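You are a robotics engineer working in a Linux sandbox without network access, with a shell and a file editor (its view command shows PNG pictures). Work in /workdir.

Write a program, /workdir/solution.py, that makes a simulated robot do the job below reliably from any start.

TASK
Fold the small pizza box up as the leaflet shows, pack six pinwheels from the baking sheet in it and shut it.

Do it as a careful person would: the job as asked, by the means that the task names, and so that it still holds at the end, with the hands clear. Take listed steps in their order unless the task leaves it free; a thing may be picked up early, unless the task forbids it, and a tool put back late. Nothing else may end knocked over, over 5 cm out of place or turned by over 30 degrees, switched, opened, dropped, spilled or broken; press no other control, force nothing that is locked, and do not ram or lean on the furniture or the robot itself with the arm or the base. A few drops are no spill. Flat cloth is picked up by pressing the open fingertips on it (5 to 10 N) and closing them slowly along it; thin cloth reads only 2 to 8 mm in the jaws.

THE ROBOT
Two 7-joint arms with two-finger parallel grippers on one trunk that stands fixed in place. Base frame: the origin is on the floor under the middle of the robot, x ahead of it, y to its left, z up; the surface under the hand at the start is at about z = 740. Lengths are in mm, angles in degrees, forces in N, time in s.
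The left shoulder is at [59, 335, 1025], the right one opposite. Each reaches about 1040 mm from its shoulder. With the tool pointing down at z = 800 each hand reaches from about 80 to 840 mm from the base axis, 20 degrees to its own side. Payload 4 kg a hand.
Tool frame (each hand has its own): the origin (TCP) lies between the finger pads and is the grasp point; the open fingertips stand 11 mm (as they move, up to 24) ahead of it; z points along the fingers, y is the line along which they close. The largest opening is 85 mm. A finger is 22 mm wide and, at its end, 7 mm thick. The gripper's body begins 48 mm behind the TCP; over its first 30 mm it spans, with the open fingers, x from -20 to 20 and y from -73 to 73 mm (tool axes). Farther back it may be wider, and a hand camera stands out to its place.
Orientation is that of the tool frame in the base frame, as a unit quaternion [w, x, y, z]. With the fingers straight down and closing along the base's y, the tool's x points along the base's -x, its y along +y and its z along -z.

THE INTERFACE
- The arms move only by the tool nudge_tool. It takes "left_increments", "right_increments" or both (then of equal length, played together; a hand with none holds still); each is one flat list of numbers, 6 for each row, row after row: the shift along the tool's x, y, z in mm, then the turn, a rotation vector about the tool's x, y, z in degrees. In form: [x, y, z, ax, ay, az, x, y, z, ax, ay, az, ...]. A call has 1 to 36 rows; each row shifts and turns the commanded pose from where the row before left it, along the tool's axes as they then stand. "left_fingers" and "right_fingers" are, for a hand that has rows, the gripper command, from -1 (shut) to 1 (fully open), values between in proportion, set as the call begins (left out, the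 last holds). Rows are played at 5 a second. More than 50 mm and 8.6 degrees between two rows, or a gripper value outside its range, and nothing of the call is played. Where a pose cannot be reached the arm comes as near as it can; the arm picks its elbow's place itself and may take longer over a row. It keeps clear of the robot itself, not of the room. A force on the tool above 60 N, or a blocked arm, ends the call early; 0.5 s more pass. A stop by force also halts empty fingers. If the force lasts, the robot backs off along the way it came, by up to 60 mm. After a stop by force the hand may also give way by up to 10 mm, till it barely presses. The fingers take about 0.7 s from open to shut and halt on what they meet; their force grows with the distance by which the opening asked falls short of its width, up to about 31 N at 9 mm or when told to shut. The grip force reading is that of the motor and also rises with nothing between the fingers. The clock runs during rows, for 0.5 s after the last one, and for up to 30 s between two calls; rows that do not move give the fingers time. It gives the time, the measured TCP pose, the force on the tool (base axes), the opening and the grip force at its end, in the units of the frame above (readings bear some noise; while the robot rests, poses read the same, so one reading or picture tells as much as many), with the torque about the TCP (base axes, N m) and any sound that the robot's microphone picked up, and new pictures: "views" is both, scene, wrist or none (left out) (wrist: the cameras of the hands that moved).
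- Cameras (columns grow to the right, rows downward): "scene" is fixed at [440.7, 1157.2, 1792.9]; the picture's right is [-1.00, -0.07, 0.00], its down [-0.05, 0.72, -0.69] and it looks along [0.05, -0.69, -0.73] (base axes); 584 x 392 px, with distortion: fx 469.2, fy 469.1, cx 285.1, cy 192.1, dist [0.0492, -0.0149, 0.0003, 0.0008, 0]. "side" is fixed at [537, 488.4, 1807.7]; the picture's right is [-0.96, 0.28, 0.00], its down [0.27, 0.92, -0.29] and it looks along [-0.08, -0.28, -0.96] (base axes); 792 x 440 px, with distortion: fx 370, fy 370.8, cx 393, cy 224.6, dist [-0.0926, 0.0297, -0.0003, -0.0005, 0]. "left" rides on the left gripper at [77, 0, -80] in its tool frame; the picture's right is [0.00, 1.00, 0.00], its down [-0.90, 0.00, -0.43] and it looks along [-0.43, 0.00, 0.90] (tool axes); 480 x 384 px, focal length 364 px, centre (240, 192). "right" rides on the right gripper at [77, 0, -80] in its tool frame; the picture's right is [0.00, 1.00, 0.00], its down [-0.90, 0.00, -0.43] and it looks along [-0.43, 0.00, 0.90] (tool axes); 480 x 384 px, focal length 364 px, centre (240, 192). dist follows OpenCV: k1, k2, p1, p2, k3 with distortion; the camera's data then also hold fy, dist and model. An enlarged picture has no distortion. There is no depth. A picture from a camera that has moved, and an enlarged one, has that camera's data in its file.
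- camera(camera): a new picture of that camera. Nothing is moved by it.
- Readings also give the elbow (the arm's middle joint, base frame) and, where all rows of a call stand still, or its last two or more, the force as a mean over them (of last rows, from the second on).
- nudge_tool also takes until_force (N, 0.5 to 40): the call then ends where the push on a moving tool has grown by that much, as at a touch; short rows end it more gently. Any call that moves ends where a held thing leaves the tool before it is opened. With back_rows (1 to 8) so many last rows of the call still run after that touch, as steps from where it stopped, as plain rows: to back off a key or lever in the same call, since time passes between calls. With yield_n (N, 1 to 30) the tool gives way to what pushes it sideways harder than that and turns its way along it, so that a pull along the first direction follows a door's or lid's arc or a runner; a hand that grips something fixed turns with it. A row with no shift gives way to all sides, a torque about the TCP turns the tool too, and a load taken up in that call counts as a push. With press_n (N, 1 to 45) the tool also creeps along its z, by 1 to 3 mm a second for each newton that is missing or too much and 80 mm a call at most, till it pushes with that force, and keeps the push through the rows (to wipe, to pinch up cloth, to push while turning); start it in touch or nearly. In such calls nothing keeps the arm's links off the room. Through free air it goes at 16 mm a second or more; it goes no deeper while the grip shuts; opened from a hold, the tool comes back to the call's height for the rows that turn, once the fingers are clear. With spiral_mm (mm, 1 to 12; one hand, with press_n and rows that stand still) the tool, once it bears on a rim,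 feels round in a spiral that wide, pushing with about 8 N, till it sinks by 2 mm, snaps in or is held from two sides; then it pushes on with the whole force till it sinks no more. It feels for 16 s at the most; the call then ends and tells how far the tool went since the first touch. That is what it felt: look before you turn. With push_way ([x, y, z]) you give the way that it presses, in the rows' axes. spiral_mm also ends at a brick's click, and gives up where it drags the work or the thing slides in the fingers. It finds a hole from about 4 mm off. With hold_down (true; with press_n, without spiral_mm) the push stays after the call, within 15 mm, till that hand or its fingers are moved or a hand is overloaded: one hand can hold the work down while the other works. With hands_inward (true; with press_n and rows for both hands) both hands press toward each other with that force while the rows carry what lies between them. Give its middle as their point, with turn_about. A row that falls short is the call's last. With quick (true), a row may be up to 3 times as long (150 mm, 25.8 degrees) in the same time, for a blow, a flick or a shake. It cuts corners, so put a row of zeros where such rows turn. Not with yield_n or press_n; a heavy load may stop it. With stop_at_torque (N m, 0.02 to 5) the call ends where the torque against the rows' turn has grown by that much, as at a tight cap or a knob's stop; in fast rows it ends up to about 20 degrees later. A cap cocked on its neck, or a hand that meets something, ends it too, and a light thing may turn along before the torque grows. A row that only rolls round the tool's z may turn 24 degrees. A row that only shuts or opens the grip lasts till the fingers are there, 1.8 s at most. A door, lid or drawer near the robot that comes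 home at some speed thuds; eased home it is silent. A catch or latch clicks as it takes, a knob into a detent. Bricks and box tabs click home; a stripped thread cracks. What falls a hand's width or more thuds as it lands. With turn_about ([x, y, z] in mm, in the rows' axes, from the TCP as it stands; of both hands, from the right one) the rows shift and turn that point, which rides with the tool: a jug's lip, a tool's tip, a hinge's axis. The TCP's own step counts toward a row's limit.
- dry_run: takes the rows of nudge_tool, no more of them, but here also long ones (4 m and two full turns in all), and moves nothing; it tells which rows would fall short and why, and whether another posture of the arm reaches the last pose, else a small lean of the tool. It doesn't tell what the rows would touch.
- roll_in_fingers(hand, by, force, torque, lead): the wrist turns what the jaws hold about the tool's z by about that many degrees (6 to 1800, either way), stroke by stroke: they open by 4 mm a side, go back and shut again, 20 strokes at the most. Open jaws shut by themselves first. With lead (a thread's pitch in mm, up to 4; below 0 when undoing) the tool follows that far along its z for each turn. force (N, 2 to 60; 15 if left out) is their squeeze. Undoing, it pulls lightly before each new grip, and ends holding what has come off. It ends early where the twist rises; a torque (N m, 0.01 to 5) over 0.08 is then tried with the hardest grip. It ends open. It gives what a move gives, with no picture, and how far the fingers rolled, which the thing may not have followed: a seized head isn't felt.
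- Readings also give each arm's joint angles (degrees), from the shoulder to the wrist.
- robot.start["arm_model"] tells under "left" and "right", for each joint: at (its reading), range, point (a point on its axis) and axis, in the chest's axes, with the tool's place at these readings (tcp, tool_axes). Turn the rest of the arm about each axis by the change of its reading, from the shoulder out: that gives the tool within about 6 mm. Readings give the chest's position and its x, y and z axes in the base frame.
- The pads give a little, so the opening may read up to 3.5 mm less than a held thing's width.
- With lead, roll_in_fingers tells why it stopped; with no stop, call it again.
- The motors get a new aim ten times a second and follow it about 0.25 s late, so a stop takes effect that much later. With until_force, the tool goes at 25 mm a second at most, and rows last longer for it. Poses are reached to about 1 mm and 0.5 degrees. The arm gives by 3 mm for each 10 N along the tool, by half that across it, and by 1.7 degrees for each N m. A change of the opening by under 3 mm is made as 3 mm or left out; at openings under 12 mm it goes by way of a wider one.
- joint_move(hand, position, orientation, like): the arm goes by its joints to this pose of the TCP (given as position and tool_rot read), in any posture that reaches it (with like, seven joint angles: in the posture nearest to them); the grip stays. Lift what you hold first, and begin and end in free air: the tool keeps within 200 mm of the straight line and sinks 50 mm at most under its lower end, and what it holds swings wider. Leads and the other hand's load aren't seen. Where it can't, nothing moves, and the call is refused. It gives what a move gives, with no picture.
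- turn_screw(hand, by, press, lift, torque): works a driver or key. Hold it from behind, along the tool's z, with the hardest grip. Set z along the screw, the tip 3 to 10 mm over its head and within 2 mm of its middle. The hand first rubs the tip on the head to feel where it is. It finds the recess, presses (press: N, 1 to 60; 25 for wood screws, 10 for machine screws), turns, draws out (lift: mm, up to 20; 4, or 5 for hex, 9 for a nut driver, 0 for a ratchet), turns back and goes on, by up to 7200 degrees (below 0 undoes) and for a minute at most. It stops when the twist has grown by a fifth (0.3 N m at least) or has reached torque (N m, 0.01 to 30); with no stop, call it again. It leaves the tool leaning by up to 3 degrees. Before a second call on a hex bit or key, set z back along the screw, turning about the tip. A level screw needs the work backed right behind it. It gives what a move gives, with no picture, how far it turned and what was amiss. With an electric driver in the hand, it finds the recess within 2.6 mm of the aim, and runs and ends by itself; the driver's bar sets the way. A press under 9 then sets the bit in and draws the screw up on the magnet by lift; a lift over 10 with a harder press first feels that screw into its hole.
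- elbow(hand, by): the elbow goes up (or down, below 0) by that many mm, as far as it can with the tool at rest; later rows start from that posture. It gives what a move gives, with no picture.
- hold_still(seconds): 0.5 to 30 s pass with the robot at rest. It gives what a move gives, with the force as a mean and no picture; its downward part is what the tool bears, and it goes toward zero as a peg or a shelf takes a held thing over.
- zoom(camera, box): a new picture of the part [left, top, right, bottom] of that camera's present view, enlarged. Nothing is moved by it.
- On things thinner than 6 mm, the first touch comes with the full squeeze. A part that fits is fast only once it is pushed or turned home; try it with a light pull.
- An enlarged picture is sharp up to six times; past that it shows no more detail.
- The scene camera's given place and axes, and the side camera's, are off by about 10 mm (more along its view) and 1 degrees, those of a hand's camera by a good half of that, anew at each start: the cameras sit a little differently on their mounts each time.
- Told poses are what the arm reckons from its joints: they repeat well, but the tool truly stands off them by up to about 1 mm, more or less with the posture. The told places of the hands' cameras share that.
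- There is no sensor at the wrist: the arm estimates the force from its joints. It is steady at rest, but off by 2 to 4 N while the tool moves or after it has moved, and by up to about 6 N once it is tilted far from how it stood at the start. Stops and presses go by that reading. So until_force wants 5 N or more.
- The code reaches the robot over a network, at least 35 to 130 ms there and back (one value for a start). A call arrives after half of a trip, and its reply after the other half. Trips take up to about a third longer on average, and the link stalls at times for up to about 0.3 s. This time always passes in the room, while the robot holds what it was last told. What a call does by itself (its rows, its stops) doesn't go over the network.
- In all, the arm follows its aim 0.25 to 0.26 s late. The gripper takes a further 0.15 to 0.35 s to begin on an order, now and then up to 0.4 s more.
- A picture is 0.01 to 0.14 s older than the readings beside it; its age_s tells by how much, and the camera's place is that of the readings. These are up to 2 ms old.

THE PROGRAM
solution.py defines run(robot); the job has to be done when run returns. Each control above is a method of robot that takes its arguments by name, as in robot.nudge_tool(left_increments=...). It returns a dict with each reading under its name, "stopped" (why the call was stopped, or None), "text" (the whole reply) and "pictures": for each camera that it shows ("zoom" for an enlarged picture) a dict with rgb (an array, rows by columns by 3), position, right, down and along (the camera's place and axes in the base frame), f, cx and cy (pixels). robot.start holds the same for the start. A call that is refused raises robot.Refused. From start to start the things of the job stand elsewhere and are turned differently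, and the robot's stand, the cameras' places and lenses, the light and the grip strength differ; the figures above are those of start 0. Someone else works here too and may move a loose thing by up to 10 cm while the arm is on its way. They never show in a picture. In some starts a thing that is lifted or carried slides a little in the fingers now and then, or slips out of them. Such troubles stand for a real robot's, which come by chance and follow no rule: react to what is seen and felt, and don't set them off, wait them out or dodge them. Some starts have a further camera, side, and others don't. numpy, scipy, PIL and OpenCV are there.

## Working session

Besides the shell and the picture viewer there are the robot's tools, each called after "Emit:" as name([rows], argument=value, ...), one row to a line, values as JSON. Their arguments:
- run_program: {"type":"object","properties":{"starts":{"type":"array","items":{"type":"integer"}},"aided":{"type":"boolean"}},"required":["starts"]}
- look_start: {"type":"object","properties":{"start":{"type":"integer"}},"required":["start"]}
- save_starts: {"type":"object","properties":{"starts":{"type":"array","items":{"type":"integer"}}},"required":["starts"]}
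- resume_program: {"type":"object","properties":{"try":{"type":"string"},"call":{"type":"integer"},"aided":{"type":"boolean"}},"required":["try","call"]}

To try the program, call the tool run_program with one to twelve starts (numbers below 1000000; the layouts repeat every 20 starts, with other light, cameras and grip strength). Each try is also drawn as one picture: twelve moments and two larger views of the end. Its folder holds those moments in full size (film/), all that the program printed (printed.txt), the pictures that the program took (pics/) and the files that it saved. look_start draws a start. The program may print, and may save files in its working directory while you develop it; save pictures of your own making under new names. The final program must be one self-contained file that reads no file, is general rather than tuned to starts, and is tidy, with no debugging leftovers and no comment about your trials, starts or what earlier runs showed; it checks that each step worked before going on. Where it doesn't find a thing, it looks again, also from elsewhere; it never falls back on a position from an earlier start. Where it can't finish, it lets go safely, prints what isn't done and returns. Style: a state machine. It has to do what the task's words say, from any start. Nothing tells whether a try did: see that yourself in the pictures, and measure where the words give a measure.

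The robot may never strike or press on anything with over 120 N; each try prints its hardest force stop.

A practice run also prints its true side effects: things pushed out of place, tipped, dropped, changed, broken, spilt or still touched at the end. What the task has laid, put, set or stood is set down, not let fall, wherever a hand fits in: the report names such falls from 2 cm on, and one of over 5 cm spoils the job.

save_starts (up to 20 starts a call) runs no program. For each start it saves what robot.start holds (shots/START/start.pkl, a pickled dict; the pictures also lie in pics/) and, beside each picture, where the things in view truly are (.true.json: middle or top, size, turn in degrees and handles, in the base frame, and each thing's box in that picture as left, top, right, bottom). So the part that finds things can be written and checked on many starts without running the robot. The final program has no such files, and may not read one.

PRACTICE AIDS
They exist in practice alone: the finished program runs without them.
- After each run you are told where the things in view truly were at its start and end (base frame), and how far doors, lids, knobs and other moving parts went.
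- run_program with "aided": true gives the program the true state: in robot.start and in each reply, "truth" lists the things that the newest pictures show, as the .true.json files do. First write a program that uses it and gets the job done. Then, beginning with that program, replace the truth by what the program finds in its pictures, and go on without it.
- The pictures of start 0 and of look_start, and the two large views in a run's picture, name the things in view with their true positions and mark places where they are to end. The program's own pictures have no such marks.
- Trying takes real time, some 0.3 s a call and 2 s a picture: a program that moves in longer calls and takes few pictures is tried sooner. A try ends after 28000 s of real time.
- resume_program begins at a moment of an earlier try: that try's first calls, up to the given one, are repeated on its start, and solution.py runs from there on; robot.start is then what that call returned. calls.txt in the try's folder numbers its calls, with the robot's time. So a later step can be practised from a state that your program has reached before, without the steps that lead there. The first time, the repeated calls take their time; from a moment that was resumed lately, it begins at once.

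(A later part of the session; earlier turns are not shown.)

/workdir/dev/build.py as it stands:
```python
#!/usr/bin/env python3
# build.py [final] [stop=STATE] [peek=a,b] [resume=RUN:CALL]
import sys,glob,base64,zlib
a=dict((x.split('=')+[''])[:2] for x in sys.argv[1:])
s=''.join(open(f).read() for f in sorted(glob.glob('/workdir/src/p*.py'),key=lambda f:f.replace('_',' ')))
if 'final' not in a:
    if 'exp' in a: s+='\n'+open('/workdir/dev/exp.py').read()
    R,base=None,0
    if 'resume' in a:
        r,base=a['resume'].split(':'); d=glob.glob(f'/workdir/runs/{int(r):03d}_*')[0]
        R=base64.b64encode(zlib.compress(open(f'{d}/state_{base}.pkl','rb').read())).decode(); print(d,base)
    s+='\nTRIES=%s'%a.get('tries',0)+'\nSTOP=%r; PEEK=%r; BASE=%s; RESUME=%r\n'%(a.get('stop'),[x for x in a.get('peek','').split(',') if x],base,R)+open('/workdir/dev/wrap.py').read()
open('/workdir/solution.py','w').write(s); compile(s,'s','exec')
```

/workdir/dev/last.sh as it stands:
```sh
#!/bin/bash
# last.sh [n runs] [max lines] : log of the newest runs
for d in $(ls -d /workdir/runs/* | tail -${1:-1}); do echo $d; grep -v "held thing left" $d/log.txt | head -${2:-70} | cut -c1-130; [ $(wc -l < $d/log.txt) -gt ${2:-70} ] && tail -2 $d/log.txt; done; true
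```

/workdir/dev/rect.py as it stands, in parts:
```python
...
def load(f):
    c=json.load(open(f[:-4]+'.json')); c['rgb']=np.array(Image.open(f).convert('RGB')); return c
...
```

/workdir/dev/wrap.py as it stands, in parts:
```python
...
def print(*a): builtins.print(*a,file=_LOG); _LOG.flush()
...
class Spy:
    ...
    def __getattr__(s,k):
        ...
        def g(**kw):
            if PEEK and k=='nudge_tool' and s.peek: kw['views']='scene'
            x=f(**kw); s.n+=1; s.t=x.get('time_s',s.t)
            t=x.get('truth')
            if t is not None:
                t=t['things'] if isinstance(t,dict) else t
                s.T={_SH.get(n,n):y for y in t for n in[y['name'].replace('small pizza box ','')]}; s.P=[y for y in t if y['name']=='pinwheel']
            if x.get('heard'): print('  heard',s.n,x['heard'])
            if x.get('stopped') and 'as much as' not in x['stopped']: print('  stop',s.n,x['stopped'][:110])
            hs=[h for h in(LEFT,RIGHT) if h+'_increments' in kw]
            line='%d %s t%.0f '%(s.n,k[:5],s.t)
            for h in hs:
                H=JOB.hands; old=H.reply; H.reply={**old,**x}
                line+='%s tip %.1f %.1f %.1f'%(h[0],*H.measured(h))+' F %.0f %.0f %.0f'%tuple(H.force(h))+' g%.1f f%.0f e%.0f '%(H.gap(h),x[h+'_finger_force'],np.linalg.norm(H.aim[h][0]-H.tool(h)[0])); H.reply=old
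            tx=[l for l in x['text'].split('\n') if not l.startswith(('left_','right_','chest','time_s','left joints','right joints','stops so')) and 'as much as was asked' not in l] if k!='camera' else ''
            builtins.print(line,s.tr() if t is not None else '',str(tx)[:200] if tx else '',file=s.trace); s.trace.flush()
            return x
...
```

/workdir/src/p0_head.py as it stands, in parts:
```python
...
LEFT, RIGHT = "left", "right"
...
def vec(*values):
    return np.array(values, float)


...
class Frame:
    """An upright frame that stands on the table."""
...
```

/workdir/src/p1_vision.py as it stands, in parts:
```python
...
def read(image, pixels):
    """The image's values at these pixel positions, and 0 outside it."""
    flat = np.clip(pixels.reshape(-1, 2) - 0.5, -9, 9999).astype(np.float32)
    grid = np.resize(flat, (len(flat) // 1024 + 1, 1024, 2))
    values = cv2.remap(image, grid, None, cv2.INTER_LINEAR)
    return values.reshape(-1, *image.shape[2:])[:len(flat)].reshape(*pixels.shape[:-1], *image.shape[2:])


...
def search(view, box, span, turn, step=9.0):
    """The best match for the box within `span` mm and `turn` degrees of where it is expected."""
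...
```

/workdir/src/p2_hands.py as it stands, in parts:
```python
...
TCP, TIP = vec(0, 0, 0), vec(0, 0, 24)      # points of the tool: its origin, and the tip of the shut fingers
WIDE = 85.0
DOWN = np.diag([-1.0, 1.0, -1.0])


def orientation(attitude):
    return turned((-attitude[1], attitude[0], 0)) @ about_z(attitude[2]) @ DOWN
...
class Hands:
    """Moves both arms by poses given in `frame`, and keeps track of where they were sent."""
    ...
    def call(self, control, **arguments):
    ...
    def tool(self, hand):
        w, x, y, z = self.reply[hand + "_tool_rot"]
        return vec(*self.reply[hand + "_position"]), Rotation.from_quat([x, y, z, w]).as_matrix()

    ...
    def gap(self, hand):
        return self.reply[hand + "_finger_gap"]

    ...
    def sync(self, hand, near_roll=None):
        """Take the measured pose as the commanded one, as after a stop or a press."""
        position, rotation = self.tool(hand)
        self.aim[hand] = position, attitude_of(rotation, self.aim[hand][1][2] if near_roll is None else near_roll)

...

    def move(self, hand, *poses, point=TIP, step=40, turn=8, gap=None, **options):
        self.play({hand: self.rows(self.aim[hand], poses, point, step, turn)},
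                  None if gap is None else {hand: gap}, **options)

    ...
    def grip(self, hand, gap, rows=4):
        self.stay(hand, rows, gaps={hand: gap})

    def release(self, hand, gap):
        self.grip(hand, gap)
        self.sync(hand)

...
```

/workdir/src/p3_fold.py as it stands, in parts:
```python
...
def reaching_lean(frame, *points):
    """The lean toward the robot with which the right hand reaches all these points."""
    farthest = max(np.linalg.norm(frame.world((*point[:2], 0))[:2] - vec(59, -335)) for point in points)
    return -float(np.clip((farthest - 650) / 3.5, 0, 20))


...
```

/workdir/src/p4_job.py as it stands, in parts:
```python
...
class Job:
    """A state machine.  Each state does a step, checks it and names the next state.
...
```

```bash
cd /workdir; sed -n '35p;53p' runs/056_start28/trace.txt | cut -c60-400; sed -n '33,36p' runs/056_start28/calls.txt | cut -c1-300; cat dev/kin.py dev/reach.py; python3 - <<'E'
import pickle
for s in range(20):
    d=pickle.load(open(f'/workdir/shots/{s}/start.pkl','rb'))
    print(s,[int(x) for x in d['left_joint angles']],[int(x) for x in d['right_joint angles']],[int(x) for x in d['right_position']],[round(x) for x in d['chest position']])
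print([j['range'] for j in d['arm_model']['right']['joints']] if 'joints' in d['arm_model']['right'] else d['arm_model']['right'])
E
```

```text
 box 402,193,741 y-13 t0  ['right hand out of reach, approached as far as the arm can: row 6 (row 6: joint 7 at its end (1 is at the shoulder); short by 3.0 mm and 7.0 degrees)']
93  box 402,193,741 y-13 t0  ['right hand out of reach, approached as far as the arm can: row 7 (row 7: joint 6, 7 at its end (1 is at the shoulder); short by 10.0 mm and 0.0 degrees)']
33 55.3 s nudge_tool
34 57.1 s nudge_tool
35 59.6 s nudge_tool
36 61.3 s nudge_tool
import numpy as np, pickle
from scipy.spatial.transform import Rotation as Rot
from scipy.optimize import least_squares
def rz(a): return Rot.from_euler('z',a,degrees=True).as_matrix()
def ry(a): return Rot.from_euler('y',a,degrees=True).as_matrix()
def rx(a): return Rot.from_euler('x',a,degrees=True).as_matrix()
DOWN=np.diag([-1.,1,-1])
S=pickle.load(open('/workdir/shots/7/start.pkl','rb'))
class Arm:
    def __init__(s,h):
        m=S['arm_model'][h]; s.h=h
        s.at=np.array(m['at']); s.rng=np.array(m['range']); s.pt=np.array(m['point'])+[0,0,1025]; s.ax=np.array(m['axis'])
        s.tcp=np.array(m['tcp'])+[0,0,1025]; s.R0=np.array(m['tool_axes']).T
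        s.ax/=np.linalg.norm(s.ax,axis=1)[:,None]
        s.K=[np.array([[0,-a[2],a[1]],[a[2],0,-a[0]],[-a[1],a[0],0]]) for a in s.ax]
    def fk(s,q):
        R=np.eye(3);t=np.zeros(3);P=[];A=[]
        for i in range(7):
            P.append(R@s.pt[i]+t);A.append(R@s.ax[i])
            a=np.radians(q[i]-s.at[i]); K=s.K[i]; E=np.eye(3)+np.sin(a)*K+(1-np.cos(a))*K@K
            t=t+R@(s.pt[i]-E@s.pt[i]); R=R@E
        return R@s.tcp+t,R@s.R0,np.array(P),np.array(A)
    def ik(s,p,R,q0=None,free7=True,iters=60,elbow=1.0):
        q=np.array(s.at if q0 is None else q0,float)
        lo,hi=s.rng[:,0]+3,s.rng[:,1]-3
        for it in range(iters):
            x,X,P,A=s.fk(q)
            e=np.r_[p-x,200*Rot.from_matrix(R@X.T).as_rotvec()]
            J=np.vstack([np.cross(A,x-P).T,200*A.T])
            n=np.linalg.norm(e)
            Ji=J.T@np.linalg.inv(J@J.T+100*np.eye(6))
            dq=Ji@(e*min(1,80/max(n,1e-9)))
            g=np.zeros(7); g[:3]=np.cross(A[:3],P[3]-P[:3])@np.array([0,.25 if s.h=='left' else -.25,1])/420*.3*elbow
            g[5]-=np.sign(q[5])*max(0,abs(q[5])-100)/60
            if it<iters-12: dq+=(np.eye(7)-Ji@J)@g
            q=q+np.degrees(dq); q7=q[6]; q=np.clip(q,lo,hi)
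            if free7: q[6]=q7
        x,X,P,A=s.fk(q)
        err=np.linalg.norm(np.r_[p-x,200*Rot.from_matrix(R@X.T).as_rotvec()])
        q[6]=(q[6]+180)%360-180
        return q,err,P
ARM={h:Arm(h) for h in('left','right')}
if __name__=='__main__':
    np.set_printoptions(suppress=True,precision=0,linewidth=150)
    print(ARM['left'].fk([-8.2, 84.3, -116.4, 74.6, 86.5, 117.3, 175.4])[0],'555 141 912')
    print(ARM['right'].fk([22.9, 34.5, -39.3, 106.7, 47.9, 17.3, 70.7])[0],'398 143 910')
    for h,pts in (('left',[(300,200),(300,50),(450,200),(600,200),(650,50),(450,450),(450,-50),(350,550)]),('right',[(300,200),(300,0),(450,200),(600,100),(450,-50),(450,-300)])):
        for x,y in pts:
            q,e,P=ARM[h].ik(np.array([x,y,764.]),DOWN); print(h,x,y,q,round(e,1),P[3])
import sys; sys.path.insert(0,'/workdir/dev')
for _p in ('p0_head','p1_vision','p2_hands','p3_fold'): exec(open(f'/workdir/src/{_p}.py').read())
import kin
class Rec(Hands):
    def __init__(s):
        s.frame=Frame(); s.aim={LEFT:(vec(0,100,1050),vec(0,0,180)),RIGHT:(vec(0,-200,1050),vec(0,0,0))}; s.log=[]; s.tag=''; s.holding=set(); s.reply={'stopped':'x'}
    def play(s,paths,gaps=None,contact=False,**o):
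        for h,p in paths.items():
            if h not in s.new: s.log+=[(s.tag,h,q,a) for q,a in p[::3]+p[-1:]]
            s.new.discard(h); s.aim[h]=p[-1]
    def call(s,*a,**k): pass
    def sync(s,*a): pass
    def gap(s,h): return 9
    def force(s,h): return vec(0,0,0)
    def measured(s,h,p=TIP): return s.pose(h,p)[:3]
    def touch(s,h,point=TIP,depth=0): return 0
    def T(s,t): s.tag=t; s.new={LEFT,RIGHT}
H=Rec()
H.T('hold R'); H.hold_down(RIGHT,vec(-40,-40,3,-10,-30,-20),40)
H.T('far side'); scoop(H,LEFT,(146,-10),(1,0),270,16,28); overfold(H,LEFT,(96.5,-10),(1,0),49.6,270,152,(8,15),1)
H.T('hold L'); H.hold_down(LEFT,vec(30,20,3,10,30,270),40)
H.T('near side'); scoop(H,RIGHT,(-146,0),(-1,0),-90,16,28); overfold(H,RIGHT,(-96.5,0),(-1,0),49.6,-90,152,(-8,-15),1)
for su in(-1,1): H.T('ear%d'%su); fold_ear(H,RIGHT,su,-1,(0,-5,-90),84,138,1)
H.T('front'); scoop(H,RIGHT,(12,-204),(0,-1),0,15,36); raise_front_wall(H); roll_inner_wall(H); seat_tabs(H)
for su in(-1,1): H.T('bear%d'%su); fold_ear(H,LEFT,su,1,(10*(su<0),8,270),88,150,1)
H.T('tip'); pinch_front(H,LEFT,180); tip_tray(H,60)
n1=len(H.log)
for su in(-1,1): H.T('wing%d'%su); fold_wing(H,su,29)
H.T('flap'); fold_flap(H,29)
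H.T('raise'); H.move(LEFT,astride_corner(1,29,(0,55),250,30,32),point=TCP); H.move(LEFT,astride_corner(1,29,(0,55),158,30,32),*[astride_corner(1,D,(8*(D-30)/70,min(55,90-D+(D-30)*.28)),158,22) for D in range(30,95,4)],point=TCP)
H.T('R in'); H.move(RIGHT,astride_corner(-1,94,(-8,-14),250,25,12),point=TCP); H.move(RIGHT,astride_corner(-1,94,(-8,-14),158),point=TCP)
SH={h:kin.ARM[h].pt[1] for h in(LEFT,RIGHT)}
def margin(log,fr):
    out={}
    for tag,h,q,a in log:
        R=about_z(fr.yaw)@orientation(a); p=fr.world(q-vec(0,0,740)); w=p-309.5*R[:,2]; S=vec(59,335 if h==LEFT else -335,1025)
        d=np.linalg.norm(w-S); m=min(728-d,d-250)
        if m>0:
            n=(w-S)/d; x=(421**2-314**2+d*d)/(2*d); r=math.sqrt(max(421**2-x*x,0)); e1=unit(UP-n*n[2]); e2=np.cross(n,e1)
            ps=np.radians(np.arange(-120,121,10)); E=S+x*n+r*(np.cos(ps)[:,None]*e1+np.sin(ps)[:,None]*e2)
            ok=(E[:,2]>880)&(E[:,1]*np.sign(S[1])>120)|(abs(ps)<.1)
            q6=np.degrees(np.arccos(np.clip(unit(w-E)@R[:,2],-1,1)))[ok].min(); m=min(m,(115-q6)*4)
        out[tag]=min(out.get(tag,999),m)
    return out
if __name__=='__main__':
  for name,log,ys in(('blank',H.log[:n1],range(50,351,50)),('tray',H.log[n1:],range(0,251,50))):
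    print(name)
    for x in (380,420,460,500,560):
        row=[]
        for y in ys:
            o=margin(log,Frame(x,y,0)); k=min(o,key=o.get); row.append('%4d %-9s'%(o[k],k))
        print(x,'|'.join(row))
  for fr in (Frame(460,178,0),Frame(430,260,0),Frame(430,260,15),Frame(430,260,-15)): print(fr,{k:int(v) for k,v in margin(H.log[:n1],fr).items()})
  for fr in (Frame(460,118,0),Frame(430,190,0),Frame(430,190,15),Frame(430,190,-15)): print(fr,{k:int(v) for k,v in margin(H.log[n1:],fr).items()})
0 [-11, 25, -35, 88, 15, 71, 153] [-13, 16, -48, 88, 12, 80, 145] [422, -181, 1071] [0, 0, 1025]
1 [3, 22, -37, 83, 13, 78, 138] [-17, 29, -54, 77, 23, 84, 144] [501, -209, 1057] [0, 0, 1025]
2 [-16, 29, -51, 83, 23, 77, 144] [-22, 31, -62, 78, 27, 86, 142] [496, -220, 1063] [0, 0, 1025]
3 [-24, 34, -68, 80, 32, 85, 137] [-19, 29, -54, 82, 24, 79, 144] [497, -218, 1029] [0, 0, 1025]
4 [34, 28, -3, 78, 1, 72, 141] [36, 38, 73, 91, -37, 79, -139] [515, -380, 977] [0, 0, 1025]
5 [13, 21, -25, 78, 9, 82, 141] [-31, 21, -72, 89, 20, 83, 138] [412, -203, 1075] [0, 0, 1025]
6 [50, 19, 7, 82, -2, 78, 137] [9, 22, 47, 84, -16, 80, -141] [470, -498, 1046] [0, 0, 1025]
7 [9, 35, -31, 69, 17, 79, 140] [-32, 43, -67, 79, 39, 83, 146] [550, -314, 992] [0, 0, 1025]
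8 [3, 27, -25, 75, 11, 79, 151] [-36, 39, -66, 81, 35, 81, 149] [532, -331, 1003] [0, 0, 1025]
9 [19, 23, -21, 73, 8, 84, 139] [14, 20, 51, 85, -15, 82, -143] [457, -482, 1064] [0, 0, 1025]
10 [14, 35, -26, 64, 15, 82, 141] [-43, 39, -86, 92, 39, 85, 134] [457, -293, 1025] [0, 0, 1025]
11 [1, 33, -36, 75, 19, 77, 142] [24, 31, 56, 79, -25, 82, -148] [535, -403, 1029] [0, 0, 1025]
12 [19, 23, -19, 79, 7, 77, 141] [8, 34, 49, 77, -26, 79, -139] [541, -496, 999] [0, 0, 1025]
13 [16, 35, -26, 56, 14, 90, 142] [-34, 34, -59, 83, 29, 79, 154] [521, -330, 1012] [0, 0, 1025]
14 [0, 31, -39, 72, 19, 82, 142] [-16, 32, -50, 87, 25, 72, 142] [502, -208, 983] [0, 0, 1025]
15 [1, 18, -34, 81, 10, 83, 143] [-14, 31, -50, 84, 24, 75, 142] [504, -202, 999] [0, 0, 1025]
16 [-2, 11, -28, 89, 5, 80, 153] [-15, 28, -50, 79, 21, 82, 146] [501, -210, 1049] [0, 0, 1025]
17 [-21, 35, -48, 81, 26, 74, 151] [-8, 31, -46, 75, 22, 82, 142] [514, -173, 1041] [0, 0, 1025]
18 [3, 27, -25, 76, 11, 79, 151] [39, 38, 74, 92, -37, 78, -140] [514, -359, 973] [0, 0, 1025]
19 [-5, 33, -42, 83, 23, 72, 141] [-14, 29, -49, 80, 22, 80, 144] [504, -201, 1032] [0, 0, 1025]
{'at': [-14.09, 29.63, -49.58, 80.31, 22.43, 80.15, 144.43], 'range': [[-175.0, 175.0], [-126.0, 126.0], [-175.0, 175.0], [2.0, 145.0], [-175.0, 175.0], [-117.0, 117.0], [-175.0, 175.0]], 'point': [[60.0, -330.0, -128.4], [58.7, -335.2, 0.0], [158.0, -366.7, 182.9], [255.8, -387.0, 368.2], [419.9, -262.7, 335.2], [504.8, -201.9, 317.2], [504.8, -201.5, 149.8]], 'axis': [[0.0, 0.0, 1.0], [0.2434, 0.9699, 0.0], [-0.4795, 0.1203, -0.8693], [-0.4841, 0.79, 0.3764], [-0.8022, -0.5724, 0.1697], [-0.5808, 0.8141, 0.0004], [-0.0009, -0.0011, 1.0]], 'slides': [False, False, False, False, False, False, False], 'tcp': [505.0, -201.4, 7.7], 'tool_axes': [[-1.0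, 0.0011, -0.0009], [0.0011, 1.0, 0.0011], [0.0009, 0.0011, -1.0]]}
```

```bash
cd /workdir; python3 - <<'E'
import re
p='src/p2_hands.py'; s=open(p).read()
s=s.replace('''DOWN = np.diag([-1.0, 1.0, -1.0])
''','''DOWN = np.diag([-1.0, 1.0, -1.0])
HOME = {LEFT: ([480, 300, 1080], [10, 28, -27, 74, 12, 80, 143]),         # the TCP's place and the joint angles
        RIGHT: ([480, -330, 1060], [-38, 35, -72, 84, 35, 83, 145])}
''')
s=s.replace('''    def move(self, hand, *poses''','''    def go_home(self, hand):
        """Take up the posture whose range of wrist roll the strokes count on."""
        position, joints = HOME[hand]
        self.call("joint_move", hand=hand, position=position, orientation=[0, 0, 1, 0], like=joints)
        self.sync(hand, 0.0)

    def move(self, hand, *poses''')
open(p,'w').write(s)
p='dev/wrap.py'; s=open(p).read()
s=s.replace("hs=[h for h in(LEFT,RIGHT) if h+'_increments' in kw]","hs=[h for h in(LEFT,RIGHT) if h+'_increments' in kw or kw.get('hand')==h]")
s=s.replace("np.linalg.norm(H.aim[h][0]-H.tool(h)[0])); H.reply=old","np.linalg.norm(H.aim[h][0]-H.tool(h)[0]))+'j%s '%','.join('%.0f'%q for q in H.reply[h+'_joint angles']); H.reply=old")
open(p,'w').write(s)
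E
cat > dev/exp.py <<'E'
_as=Hands.after_stop
def _a(self,paths,why,options):
    if 'held thing left' in why: self.ev=int(re.search(r"row (\d+)", why).group(1)); self.evg=self.gap(RIGHT)
    return _as(self,paths,why,options)
Hands.after_stop=_a
def _fb(self):
    h=self.hands; S=h.robot; h.frame=Frame()
    t=S.start['truth']; t=t['things'] if isinstance(t,dict) else t
    PW=[y['centre'] for y in t if y['name']=='pinwheel']
    print(S.start['left_joint angles'],S.start['right_joint angles'])
    h.go_home(LEFT); h.go_home(RIGHT)
    ZS=[37,26.5,34,37,26.5,31,37]; k=0
    for p in PW[:6]:
        lean=reaching_lean(h.frame,p)
        h.move(RIGHT,vec(*p[:2],120,lean,0,0),point=TCP,gap=62); out=''
        for roll in (0,-60,-120):
            h.move(RIGHT,vec(*p[:2],70,lean,0,roll),point=TCP,gap=54); z=ZS[k%len(ZS)]; k+=1; out+=' z%.0f:'%z
            h.move(RIGHT,vec(*p[:2],z,lean,0,roll),point=TCP,step=15); top=0
            for _ in range(10):
                h.ev=0; h.grip(RIGHT,42,3)
                ev=h.ev; f=h.reply['right_finger_force']; top=max(top,f)
                out+=' %.0f'%f+('!g%.0f'%h.evg if ev else '')
                h.release(RIGHT,54)
                if ev or f<top-2.5: break
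            out+=' |'
        h.move(RIGHT,vec(*p[:2],120,lean,0,roll),point=TCP,gap=62)
        print(out)
    return 'done'
Job.find_blank=_fb
E
python3 dev/build.py exp tries=1
```

```text
(no output)
```

Emit:
run_program(starts=[8,28], aided=true)

```text
start 8: the program ran to its end; ended at 414 s after 243 calls; force stops 0; side effects: none; picture: runs/057_start8/film.png
truly, at the start (base frame, mm): small pizza box middle [402.0, 193.0, 741.0], turned -13.0 degrees; pinwheel middle [485.0, -168.0, 755.0], turned 67.0 degrees; small pizza box inside top [403.0, 195.0, 743.0], turned -13.0 degrees; pinwheel middle [450.0, -238.0, 755.0], turned -126.0 degrees; pinwheel middle [379.0, -203.0, 755.0], turned -16.0 degrees; pinwheel middle [414.0, -133.0, 755.0], turned -72.0 degrees; pinwheel middle [522.0, -274.0, 755.0], turned -19.0 degrees; pinwheel middle [557.0, -204.0, 755.0], turned -137.0 degrees; small pizza box right side middle [521.0, 166.0, 741.0], turned to 0.0 degrees (shut 90.0, open 0.0); baking sheet middle [468.0, -203.0, 744.0], turned -116.0 degrees; pizza box leaflet middle [751.0, 184.0, 873.0], turned -103.0 degrees; small pizza box right back ear middle [548.0, 289.0, 741.0], turned to 0.0 degrees (shut 90.0, open 0.0); small pizza box right front ear middle [492.0, 42.0, 741.0], turned to -0.0 degrees (shut 90.0, open 0.0); small pizza box back wall middle [430.0, 316.0, 741.0], turned to -0.0 degrees (shut 90.0, open 0.0); small pizza box front wall middle [374.0, 70.0, 741.0], turned to -0.0 degrees (shut 90.0, open 0.0); small pizza box wall top middle [368.0, 43.0, 741.0], turned to -0.0 degrees (shut 90.0, open 0.0)
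truly, at the end (base frame, mm): small pizza box middle [402.0, 193.0, 741.0], turned -13.0 degrees; pinwheel middle [485.0, -168.0, 755.0], turned 67.0 degrees; small pizza box inside top [403.0, 195.0, 743.0], turned -13.0 degrees; pinwheel middle [451.0, -238.0, 755.0], turned -126.0 degrees; pinwheel middle [379.0, -203.0, 755.0], turned -17.0 degrees; pinwheel middle [415.0, -132.0, 755.0], turned -72.0 degrees; pinwheel middle [522.0, -274.0, 755.0], turned -18.0 degrees; pinwheel middle [557.0, -204.0, 755.0], turned -138.0 degrees; baking sheet middle [468.0, -203.0, 744.0], turned -116.0 degrees; small pizza box right front ear middle [492.0, 42.0, 741.0], turned to -0.0 degrees (shut 90.0, open 0.0); small pizza box inner wall middle [362.0, 16.0, 741.0], turned to 0.0 degrees (shut 90.0, open 0.0); small pizza box wall top middle [368.0, 43.0, 741.0], turned to -0.0 degrees (shut 90.0, open 0.0); small pizza box back wall middle [430.0, 316.0, 741.0], turned to -0.0 degrees (shut 90.0, open 0.0); small pizza box right back ear middle [548.0, 289.0, 741.0], turned to 0.0 degrees (shut 90.0, open 0.0); small pizza box front wall middle [374.0, 70.0, 741.0], turned to -0.0 degrees (shut 90.0, open 0.0); box of yellow cornmeal middle [885.0, -330.0, 825.0], turned -100.0 degrees
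truly, parts that move: small pizza box right side turns from 90 (shut) to 0 (open) degrees: 0 at the start, 0 to 0 on the way, 0 at the end; small pizza box right back ear turns from 90 (shut) to 0 (open) degrees: 0 at the start, 0 to 0 on the way, 0 at the end; small pizza box right front ear turns from 90 (shut) to 0 (open) degrees: -0 at the start, -0 to -0 on the way, -0 at the end; small pizza box back wall turns from 90 (shut) to 0 (open) degrees: -0 at the start, -0 to -0 on the way, -0 at the end; small pizza box front wall turns from 90 (shut) to 0 (open) degrees: -0 at the start, -0 to -0 on the way, -0 at the end; small pizza box wall top turns from 90 (shut) to 0 (open) degrees: -0 at the start, -0 to -0 on the way, -0 at the end; small pizza box lid turns from 90 (shut) to 0 (open) degrees: 0 at the start, 0 to 0 on the way, 0 at the end; small pizza box right lid wing turns from 90 (shut) to 0 (open) degrees: 0 at the start, 0 to 0 on the way, 0 at the end

start 28: the program ran to its end; ended at 477 s after 274 calls; force stops 0; side effects: pz pinwheel broken; pz pinwheel broken; pz pinwheel broken; picture: runs/057_start28/film.png
truly, at the start (base frame, mm): small pizza box middle [402.0, 193.0, 741.0], turned -13.0 degrees; pinwheel middle [485.0, -168.0, 755.0], turned 67.0 degrees; small pizza box inside top [403.0, 195.0, 743.0], turned -13.0 degrees; pinwheel middle [450.0, -238.0, 755.0], turned -126.0 degrees; pinwheel middle [379.0, -203.0, 755.0], turned -16.0 degrees; pinwheel middle [414.0, -133.0, 755.0], turned -72.0 degrees; pinwheel middle [522.0, -274.0, 755.0], turned -19.0 degrees; pinwheel middle [557.0, -204.0, 755.0], turned -137.0 degrees; small pizza box right front ear middle [492.0, 42.0, 741.0], turned to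 -0.0 degrees (shut 90.0, open 0.0); small pizza box front wall middle [374.0, 70.0, 741.0], turned to -0.0 degrees (shut 90.0, open 0.0); small pizza box wall top middle [368.0, 43.0, 741.0], turned to -0.0 degrees (shut 90.0, open 0.0); small pizza box right side middle [521.0, 166.0, 741.0], turned to 0.0 degrees (shut 90.0, open 0.0); small pizza box inner wall middle [362.0, 16.0, 741.0], turned to 0.0 degrees (shut 90.0, open 0.0); baking sheet middle [468.0, -203.0, 744.0], turned -116.0 degrees; small pizza box left front ear middle [256.0, 96.0, 741.0], turned to -0.0 degrees (shut 90.0, open 0.0); small pizza box left side middle [284.0, 220.0, 741.0], turned to 0.0 degrees (shut 90.0, open 0.0)
truly, at the end (base frame, mm): small pizza box middle [402.0, 193.0, 741.0], turned -13.0 degrees; pinwheel middle [483.0, -169.0, 755.0], turned 68.0 degrees; small pizza box inside top [403.0, 195.0, 743.0], turned -13.0 degrees; pinwheel middle [449.0, -238.0, 755.0], turned -125.0 degrees; pinwheel middle [379.0, -204.0, 755.0], turned -17.0 degrees; pinwheel middle [414.0, -132.0, 755.0], turned -72.0 degrees; pinwheel middle [521.0, -274.0, 755.0], turned -19.0 degrees; pinwheel middle [556.0, -204.0, 755.0], turned -138.0 degrees; baking sheet middle [467.0, -204.0, 744.0], turned -117.0 degrees; small pizza box right front ear middle [492.0, 42.0, 741.0], turned to -0.0 degrees (shut 90.0, open 0.0); small pizza box inner wall middle [362.0, 16.0, 741.0], turned to 0.0 degrees (shut 90.0, open 0.0); small pizza box wall top middle [368.0, 43.0, 741.0], turned to -0.0 degrees (shut 90.0, open 0.0); small pizza box back wall middle [430.0, 316.0, 741.0], turned to -0.0 degrees (shut 90.0, open 0.0); small pizza box right back ear middle [548.0, 289.0, 741.0],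 turned to 0.0 degrees (shut 90.0, open 0.0); small pizza box front wall middle [374.0, 70.0, 741.0], turned to -0.0 degrees (shut 90.0, open 0.0); box of yellow cornmeal middle [885.0, -330.0, 825.0], turned -100.0 degrees
truly, parts that move: small pizza box right front ear turns from 90 (shut) to 0 (open) degrees: -0 at the start, -0 to -0 on the way, -0 at the end; small pizza box front wall turns from 90 (shut) to 0 (open) degrees: -0 at the start, -0 to -0 on the way, -0 at the end; small pizza box wall top turns from 90 (shut) to 0 (open) degrees: -0 at the start, -0 to -0 on the way, -0 at the end; small pizza box right side turns from 90 (shut) to 0 (open) degrees: 0 at the start, 0 to 0 on the way, 0 at the end; small pizza box inner wall turns from 90 (shut) to 0 (open) degrees: 0 at the start, 0 to 0 on the way, 0 at the end; small pizza box left front ear turns from 90 (shut) to 0 (open) degrees: -0 at the start, -0 to -0 on the way, -0 at the end; small pizza box left side turns from 90 (shut) to 0 (open) degrees: 0 at the start, 0 to 0 on the way, 0 at the end; small pizza box back wall turns from 90 (shut) to 0 (open) degrees: -0 at the start, -0 to -0 on the way, -0 at the end
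```

```bash
cd /workdir; for d in $(ls -d runs/* | tail -2); do grep -v "held thing left" $d/log.txt; sed -E 's/box 4.*t0 //' $d/trace.txt | awk 'NR<6||NR%70==0' | cut -c1-150; done
```

```text
== find_blank call 0 t0 real0
[17.4, 22.6, -22.1, 76.8, 8.4, 82.1, 140.9] [23.7, 38.9, 66.2, 75.1, -35.1, 87.2, -141.4]
 z37: 5 5 5 6 5 4 4 4 4 3 | z26: 3 2 0!g42 | z34: 0!g42 |
 z37: 1!g50 | z26: 3 4 4 4 4 4 5 5 5 5 | z31: 0!g44 |
 z37: 4 4 4 4 4 3 4 4 4 4 | z37: 4 3 3 4 4 3 4 4 4 4 | z26: 3 3 0!g44 |
 z34: 4 3 4 4 4 4 4 4 4 4 | z37: 5 4 4 4 5 4 4 4 4 4 | z26: 5 3 |
 z31: 4 4 4 4 4 4 4 4 4 4 | z37: 4 4 4 4 4 4 4 4 4 4 | z37: 3 4 3 0!g42 |
 z26: 5 5 5 5 4 4 4 3 4 4 | z34: 2 0!g44 | z37: 1!g45 |
The box is folded, packed with six pinwheels and shut.
end call 274 t477 real521
1 joint t2 l tip 479.9 301.0 316.9 F -3 1 -2 g85.0 f0 e218 j-14,17,-25,82,7,83,169   
2 joint t18 r tip 480.1 -329.9 295.7 F -1 -2 -1 g85.0 f0 e128 j-44,32,-74,84,31,86,151   
3 nudge t20 r tip 484.3 -168.0 95.7 F -2 -3 0 g62.4 f0 e1 j-13,46,-57,99,44,61,120   
4 nudge t21 r tip 484.1 -168.5 45.1 F -0 -2 2 g54.2 f0 e1 j-12,51,-54,102,50,55,116   
5 nudge t22 r tip 484.1 -168.5 12.7 F -2 -1 2 g54.2 f0 e1 j-10,54,-51,103,53,52,114   
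70 nudge t132 r tip 449.6 -237.8 6.6 F -1 -1 -1 g54.2 f0 e1 j0,39,-18,114,23,30,25   
140 nudge t252 r tip 413.1 -133.3 10.4 F -1 -0 1 g53.8 f0 e0 j0,46,-43,113,49,41,106   
210 nudge t369 r tip 522.1 -274.1 13.2 F -3 -0 1 g53.8 f0 e0 j-11,45,-28,101,30,41,87   
== find_blank call 0 t0 real0
[3.7, 27.0, -25.6, 75.8, 11.5, 79.9, 151.1] [-36.4, 39.4, -66.5, 81.9, 35.9, 81.8, 149.8]
 z37: 6 6 5 6 1 | z26: 1 2 2 3 0!g42 | z34: 2 3 2!g45 |
 z37: 1!g52 | z26: 4 5 4 4 4 4 5 3 3!g44 | z31: 3!g52 |
 z37: 6 6 5 5!g43 | z37: 5 4 8 7 6 6 5 | z26: 4 5 4 4 4 4 6 2 |
 z34: 5 4 4 4 4 4 4 4 4 4 | z37: 5 7 6 5 3!g43 | z26: 4!g44 |
 z31: 4 5 4 4 4 5 4 4 5 5 | z37: 5 7 5 5 1!g42 | z37: 3 0!g46 |
 z26: 4 2!g42 | z34: 3 2!g42 | z37: 3 3 4 4 4 4 4 4 4 4 |
The box is folded, packed with six pinwheels and shut.
end call 243 t414 real458
1 joint t2 l tip 479.6 300.3 316.7 F 1 -1 -1 g85.1 f0 e143 j-14,17,-25,82,7,83,169   
2 joint t3 r tip 480.1 -329.6 296.1 F -4 2 0 g85.1 f0 e77 j-44,32,-75,84,31,86,150   
3 nudge t5 r tip 483.9 -168.5 95.7 F -1 0 0 g62.3 f0 e1 j-14,46,-58,99,44,61,121   
4 nudge t7 r tip 483.4 -169.3 45.6 F -1 -0 1 g54.5 f0 e2 j-11,50,-53,102,49,55,117   
5 nudge t8 r tip 483.7 -168.9 12.2 F -3 -1 0 g54.5 f0 e2 j-10,54,-51,103,53,52,114   
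70 nudge t118 r tip 450.1 -238.2 7.0 F -2 1 2 g54.5 f0 e0 j0,39,-18,114,24,30,25   
140 nudge t240 r tip 413.5 -133.2 10.7 F -1 -1 1 g43.7 f4 e0 j0,46,-43,113,49,41,106   
210 nudge t359 r tip 556.8 -203.6 2.1 F -3 -0 0 g54.1 f0 e1 j-9,55,-40,91,42,50,133   
```

```bash
cd /workdir; cat > dev/exp.py <<'E'
def _fb(self):
    h=self.hands; S=h.robot; h.frame=Frame(); R=S._r
    h.go_home(RIGHT)
    x=R.dry_run(right_increments=[0,0,1,0,0,0]); print(list(x.keys()),x['text'][:200])
    x=R.camera(camera='right'); print([k for k in x if 'right' in k or 'time' in k])
    def go(gap,rows,dz=0):
        return R.nudge_tool(right_increments=[0,0,dz,0,0,0]*rows,right_fingers=gap/42.5-1)
    for mode in (0,1):
      for k in range(40):
        x=go(54,5,-mode*.2); t0=x['time_s']; out=''
        x=go(42,1,mode); L=[x]
        for _ in range(3): L.append(R.hold_still(seconds=0.5))
        g=[y['right_finger_gap'] for y in L]
        if k<3 or max(g)-min(g)>1: print(mode,k,' '.join('%.2f:%.1f,%.0f'%(y['time_s']-t0,y['right_finger_gap'],y['right_finger_force']) for y in L))
        else: builtins.print('%.1f'%(L[0]['time_s']-t0),end=' ',file=_LOG)
    return 'done'
Job.find_blank=_fb
E
python3 dev/build.py exp tries=1
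```

```text
(no output)
```

Emit:
run_program(starts=[8])

```text
start 8: the program ran to its end; ended at 516 s after 403 calls; force stops 0; side effects: none; picture: runs/058_start8/film.png
truly, at the start (base frame, mm): small pizza box middle [402.0, 193.0, 741.0], turned -13.0 degrees; pinwheel middle [485.0, -168.0, 755.0], turned 67.0 degrees; small pizza box inside top [403.0, 195.0, 743.0], turned -13.0 degrees; pinwheel middle [450.0, -238.0, 755.0], turned -126.0 degrees; pinwheel middle [379.0, -203.0, 755.0], turned -16.0 degrees; pinwheel middle [414.0, -133.0, 755.0], turned -72.0 degrees; pinwheel middle [522.0, -274.0, 755.0], turned -19.0 degrees; pinwheel middle [557.0, -204.0, 755.0], turned -137.0 degrees; small pizza box right side middle [521.0, 166.0, 741.0], turned to 0.0 degrees (shut 90.0, open 0.0); baking sheet middle [468.0, -203.0, 744.0], turned -116.0 degrees; pizza box leaflet middle [751.0, 184.0, 873.0], turned -103.0 degrees; small pizza box right back ear middle [548.0, 289.0, 741.0], turned to 0.0 degrees (shut 90.0, open 0.0); small pizza box right front ear middle [492.0, 42.0, 741.0], turned to -0.0 degrees (shut 90.0, open 0.0); small pizza box back wall middle [430.0, 316.0, 741.0], turned to -0.0 degrees (shut 90.0, open 0.0); small pizza box front wall middle [374.0, 70.0, 741.0], turned to -0.0 degrees (shut 90.0, open 0.0); small pizza box wall top middle [368.0, 43.0, 741.0], turned to -0.0 degrees (shut 90.0, open 0.0)
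truly, at the end (base frame, mm): small pizza box middle [402.0, 193.0, 741.0], turned -13.0 degrees; pinwheel middle [485.0, -168.0, 755.0], turned 67.0 degrees; small pizza box inside top [403.0, 195.0, 743.0], turned -13.0 degrees; pinwheel middle [450.0, -238.0, 755.0], turned -126.0 degrees; pinwheel middle [379.0, -203.0, 755.0], turned -16.0 degrees; pinwheel middle [414.0, -133.0, 755.0], turned -72.0 degrees; pinwheel middle [522.0, -274.0, 755.0], turned -19.0 degrees; pinwheel middle [557.0, -204.0, 755.0], turned -137.0 degrees; small pizza box right side middle [521.0, 166.0, 741.0], turned to 0.0 degrees (shut 90.0, open 0.0); pizza box leaflet middle [751.0, 184.0, 873.0], turned -103.0 degrees; small pizza box right back ear middle [548.0, 289.0, 741.0], turned to 0.0 degrees (shut 90.0, open 0.0); small pizza box right front ear middle [492.0, 42.0, 741.0], turned to -0.0 degrees (shut 90.0, open 0.0); small pizza box back wall middle [430.0, 316.0, 741.0], turned to -0.0 degrees (shut 90.0, open 0.0); small pizza box front wall middle [374.0, 70.0, 741.0], turned to -0.0 degrees (shut 90.0, open 0.0); baking sheet middle [468.0, -203.0, 744.0], turned -116.0 degrees; small pizza box wall top middle [368.0, 43.0, 741.0], turned to -0.0 degrees (shut 90.0, open 0.0)
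truly, parts that move: small pizza box right side turns from 90 (shut) to 0 (open) degrees: 0 at the start, 0 to 0 on the way, 0 at the end; small pizza box right back ear turns from 90 (shut) to 0 (open) degrees: 0 at the start, 0 to 0 on the way, 0 at the end; small pizza box right front ear turns from 90 (shut) to 0 (open) degrees: -0 at the start, -0 to -0 on the way, -0 at the end; small pizza box back wall turns from 90 (shut) to 0 (open) degrees: -0 at the start, -0 to -0 on the way, -0 at the end; small pizza box front wall turns from 90 (shut) to 0 (open) degrees: -0 at the start, -0 to -0 on the way, -0 at the end; small pizza box wall top turns from 90 (shut) to 0 (open) degrees: -0 at the start, -0 to -0 on the way, -0 at the end
```

```bash
cd /workdir; dev/last.sh 1 80
```

```text
/workdir/runs/058_start8
== find_blank call 0 t0 real0
['stopped', 'text', 'every row is in reach', 'pictures'] every row is in reach
[]
0 0 1.30:42.3,0 2.40:42.3,0 3.50:42.3,0 4.50:42.3,0
0 1 1.20:42.3,0 2.20:42.3,0 3.30:42.3,0 4.40:42.3,0
0 2 1.10:42.3,0 2.20:42.3,0 3.30:42.3,0 4.30:42.3,0
1.2 1.1 1.2 1.2 1.2 1.2 1.1 1.2 1.2 1.2 1.2 1.2 1.2 1.2 1.2 1.1 1.2 1.2 1.2 1.2 1.2 1.2 1.1 1.2 1.1 1.2 1.2 1.2 1.2 1.1 1.2 1.2 1.
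1 1 1.30:42.3,0 2.40:42.3,0 3.40:42.3,0 4.50:42.3,0
1 2 1.20:42.3,0 2.30:42.3,0 3.40:42.3,0 4.50:42.3,0
1.3 1.3 1.3 1.3 1.3 1.2 1.3 1.3 1.3 1.3 1.3 1.3 1.3 1.3 1.3 1.3 1.3 1.3 1.3 1.3 1.3 1.3 1.3 1.3 1.3 1.3 1.3 1.3 1.3 1.3 1.3 1.3 1.
end call 1 t1 real400
```

```bash
cd /workdir; cat > dev/exp.py <<'E'
def _fb(self):
    h=self.hands; S=h.robot; h.frame=Frame(); R=S._r
    t=S.start['truth']; t=t['things'] if isinstance(t,dict) else t
    PW=[y['centre'] for y in t if y['name']=='pinwheel']
    h.go_home(RIGHT); ALL=[]
    def go(gap,rows,dz=0):
        return R.nudge_tool(right_increments=[0,0,dz,0,0,0]*rows,right_fingers=gap/42.5-1)
    for p in PW[:6]:
        h.move(RIGHT,vec(*p[:2],120,0,0,0),point=TCP,gap=62); out=''
        for roll in (0,-90):
            h.move(RIGHT,vec(*p[:2],70,0,0,roll),vec(*p[:2],32,0,0,roll),point=TCP,gap=54)
            for k in range(3):
                x=go(42,1); ims=[R.camera(camera='right')['pictures']['right']['rgb'][170:384,100:380].copy() for _ in range(7)]
                y=R.hold_still(seconds=0.5); ALL.append(ims)
                out+=' [%d] %.0f>%.0f%s t%.1f'%(len(ALL)-1,x['right_finger_force'],y['right_finger_force'],'!'*bool(x['stopped'] or y['stopped']),y['time_s']-x['time_s'])
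                go(54,2)
            h.sync(RIGHT)
        h.move(RIGHT,vec(*p[:2],120,0,0,roll),point=TCP,gap=62)
        print(out)
    np.save('ims.npy',np.array(ALL))
    return 'done'
Job.find_blank=_fb
E
python3 dev/build.py exp tries=1
```

```text
(no output)
```

Emit:
run_program(starts=[8], aided=true)

```text
start 8: the program ran to its end; ended at 205 s after 385 calls; force stops 0; side effects: none; picture: runs/059_start8/film.png
truly, at the start (base frame, mm): small pizza box middle [402.0, 193.0, 741.0], turned -13.0 degrees; pinwheel middle [485.0, -168.0, 755.0], turned 67.0 degrees; small pizza box inside top [403.0, 195.0, 743.0], turned -13.0 degrees; pinwheel middle [450.0, -238.0, 755.0], turned -126.0 degrees; pinwheel middle [379.0, -203.0, 755.0], turned -16.0 degrees; pinwheel middle [414.0, -133.0, 755.0], turned -72.0 degrees; pinwheel middle [522.0, -274.0, 755.0], turned -19.0 degrees; pinwheel middle [557.0, -204.0, 755.0], turned -137.0 degrees; small pizza box right side middle [521.0, 166.0, 741.0], turned to 0.0 degrees (shut 90.0, open 0.0); baking sheet middle [468.0, -203.0, 744.0], turned -116.0 degrees; pizza box leaflet middle [751.0, 184.0, 873.0], turned -103.0 degrees; small pizza box right back ear middle [548.0, 289.0, 741.0], turned to 0.0 degrees (shut 90.0, open 0.0); small pizza box right front ear middle [492.0, 42.0, 741.0], turned to -0.0 degrees (shut 90.0, open 0.0); small pizza box back wall middle [430.0, 316.0, 741.0], turned to -0.0 degrees (shut 90.0, open 0.0); small pizza box front wall middle [374.0, 70.0, 741.0], turned to -0.0 degrees (shut 90.0, open 0.0); small pizza box wall top middle [368.0, 43.0, 741.0], turned to -0.0 degrees (shut 90.0, open 0.0)
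truly, at the end (base frame, mm): small pizza box middle [402.0, 193.0, 741.0], turned -13.0 degrees; pinwheel middle [485.0, -168.0, 755.0], turned 68.0 degrees; small pizza box inside top [403.0, 195.0, 743.0], turned -13.0 degrees; pinwheel middle [450.0, -239.0, 755.0], turned -126.0 degrees; pinwheel middle [380.0, -202.0, 755.0], turned -15.0 degrees; pinwheel middle [414.0, -132.0, 755.0], turned -72.0 degrees; pinwheel middle [522.0, -275.0, 755.0], turned -19.0 degrees; pinwheel middle [557.0, -204.0, 755.0], turned -137.0 degrees; baking sheet middle [468.0, -203.0, 744.0], turned -116.0 degrees; small pizza box right front ear middle [492.0, 42.0, 741.0], turned to -0.0 degrees (shut 90.0, open 0.0); small pizza box right side middle [521.0, 166.0, 741.0], turned to 0.0 degrees (shut 90.0, open 0.0); pizza box leaflet middle [751.0, 184.0, 873.0], turned -103.0 degrees; small pizza box inner wall middle [362.0, 16.0, 741.0], turned to 0.0 degrees (shut 90.0, open 0.0); small pizza box right back ear middle [548.0, 289.0, 741.0], turned to 0.0 degrees (shut 90.0, open 0.0); small pizza box wall top middle [368.0, 43.0, 741.0], turned to -0.0 degrees (shut 90.0, open 0.0); small pizza box back wall middle [430.0, 316.0, 741.0], turned to -0.0 degrees (shut 90.0, open 0.0)
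truly, parts that move: small pizza box right side turns from 90 (shut) to 0 (open) degrees: 0 at the start, 0 to 0 on the way, 0 at the end; small pizza box right back ear turns from 90 (shut) to 0 (open) degrees: 0 at the start, 0 to 0 on the way, 0 at the end; small pizza box right front ear turns from 90 (shut) to 0 (open) degrees: -0 at the start, -0 to -0 on the way, -0 at the end; small pizza box back wall turns from 90 (shut) to 0 (open) degrees: -0 at the start, -0 to -0 on the way, -0 at the end; small pizza box front wall turns from 90 (shut) to 0 (open) degrees: -0 at the start, -0 to -0 on the way, -0 at the end; small pizza box wall top turns from 90 (shut) to 0 (open) degrees: -0 at the start, -0 to -0 on the way, -0 at the end; small pizza box inner wall turns from 90 (shut) to 0 (open) degrees: 0 at the start, 0 to 0 on the way, 0 at the end; small pizza box left front ear turns from 90 (shut) to 0 (open) degrees: -0 at the start, -0 to -0 on the way, -0 at the end
```

```bash
cd /workdir; d=$(ls -d runs/* | tail -1); cat $d/log.txt; python3 - <<E
import numpy as np,cv2
A=np.load('$d/ims.npy')
for i,a in enumerate(A):
    g=[cv2.GaussianBlur(x.astype(np.float32),(0,0),1.5) for x in a]
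    d=[int((abs(x-g[-1]).max(2)>20).sum()) for x in g[:-1]]
    if max(d)>30: print(i,d)
E
```

```text
== find_blank call 0 t0 real0
 [0] 6>6 t1.6 [1] 5>6 t1.6 [2] 5>5 t1.6 [3] 4>3 t1.5 [4] 3>4 t1.6 [5] 5>4 t1.6
 [6] 3>4 t1.6 [7] 4>4 t1.5 [8] 4>4 t1.6 [9] 6>6 t1.6 [10] 5>5 t1.6 [11] 2>5! t1.6
 [12] 4>5 t1.6 [13] 6>6 t1.5 [14] 5>6 t1.6 [15] 3>4 t1.6 [16] 4>4 t1.6 [17] 4>5 t1.6
 [18] 5>5 t1.6 [19] 4>4 t1.6 [20] 5>5 t1.6 [21] 5>4 t1.6 [22] 4>5 t1.6 [23] 5>4 t1.6
 [24] 14>1 t1.6 [25] 0>0 t1.6 [26] 2>2 t1.6 [27] 4>4 t1.6 [28] 4>4 t1.6 [29] 4>3 t1.6
 [30] 5>5 t1.6 [31] 6>7 t1.6 [32] 1>3! t1.6 [33] 6>7 t1.6 [34] 2>2! t1.6 [35] 0>1 t1.6
The box is folded, packed with six pinwheels and shut.
end call 25 t205 real293
4 [0, 0, 0, 0, 0, 3480]
7 [12877, 0, 0, 3525, 1438, 0]
10 [0, 0, 0, 2386, 0, 8386]
11 [1776, 125, 4, 15, 0, 6328]
12 [0, 0, 3229, 0, 158, 0]
13 [1227, 10747, 0, 4450, 5958, 186]
15 [5322, 1171, 10177, 11064, 23273, 4988]
16 [0, 1461, 0, 8834, 0, 9935]
18 [0, 1725, 0, 0, 1772, 0]
19 [0, 0, 0, 0, 894, 0]
21 [0, 0, 0, 0, 0, 32]
24 [5402, 4479, 1399, 63, 221, 226]
26 [0, 5474, 5160, 0, 0, 4712]
27 [5198, 319, 0, 422, 6796, 0]
28 [0, 0, 3446, 0, 0, 0]
29 [14373, 17376, 935, 15597, 2894, 443]
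30 [0, 0, 0, 0, 0, 202]
31 [0, 0, 0, 0, 1048, 0]
32 [9600, 255, 1, 33, 3, 0]
34 [386, 17, 46, 18704, 18, 0]
```

```bash
cd /workdir; d=$(ls -d runs/* | tail -1); python3 - <<E
import numpy as np,cv2
A=np.load('$d/ims.npy')
rows=[np.hstack([cv2.resize(x,None,fx=.8,fy=.8) for x in A[i][[0,1,2,3,6]]]) for i in (24,32,11)]
cv2.imwrite('/tmp/a.png',np.vstack(rows)[...,::-1])
E
```

```text
(no output)
```

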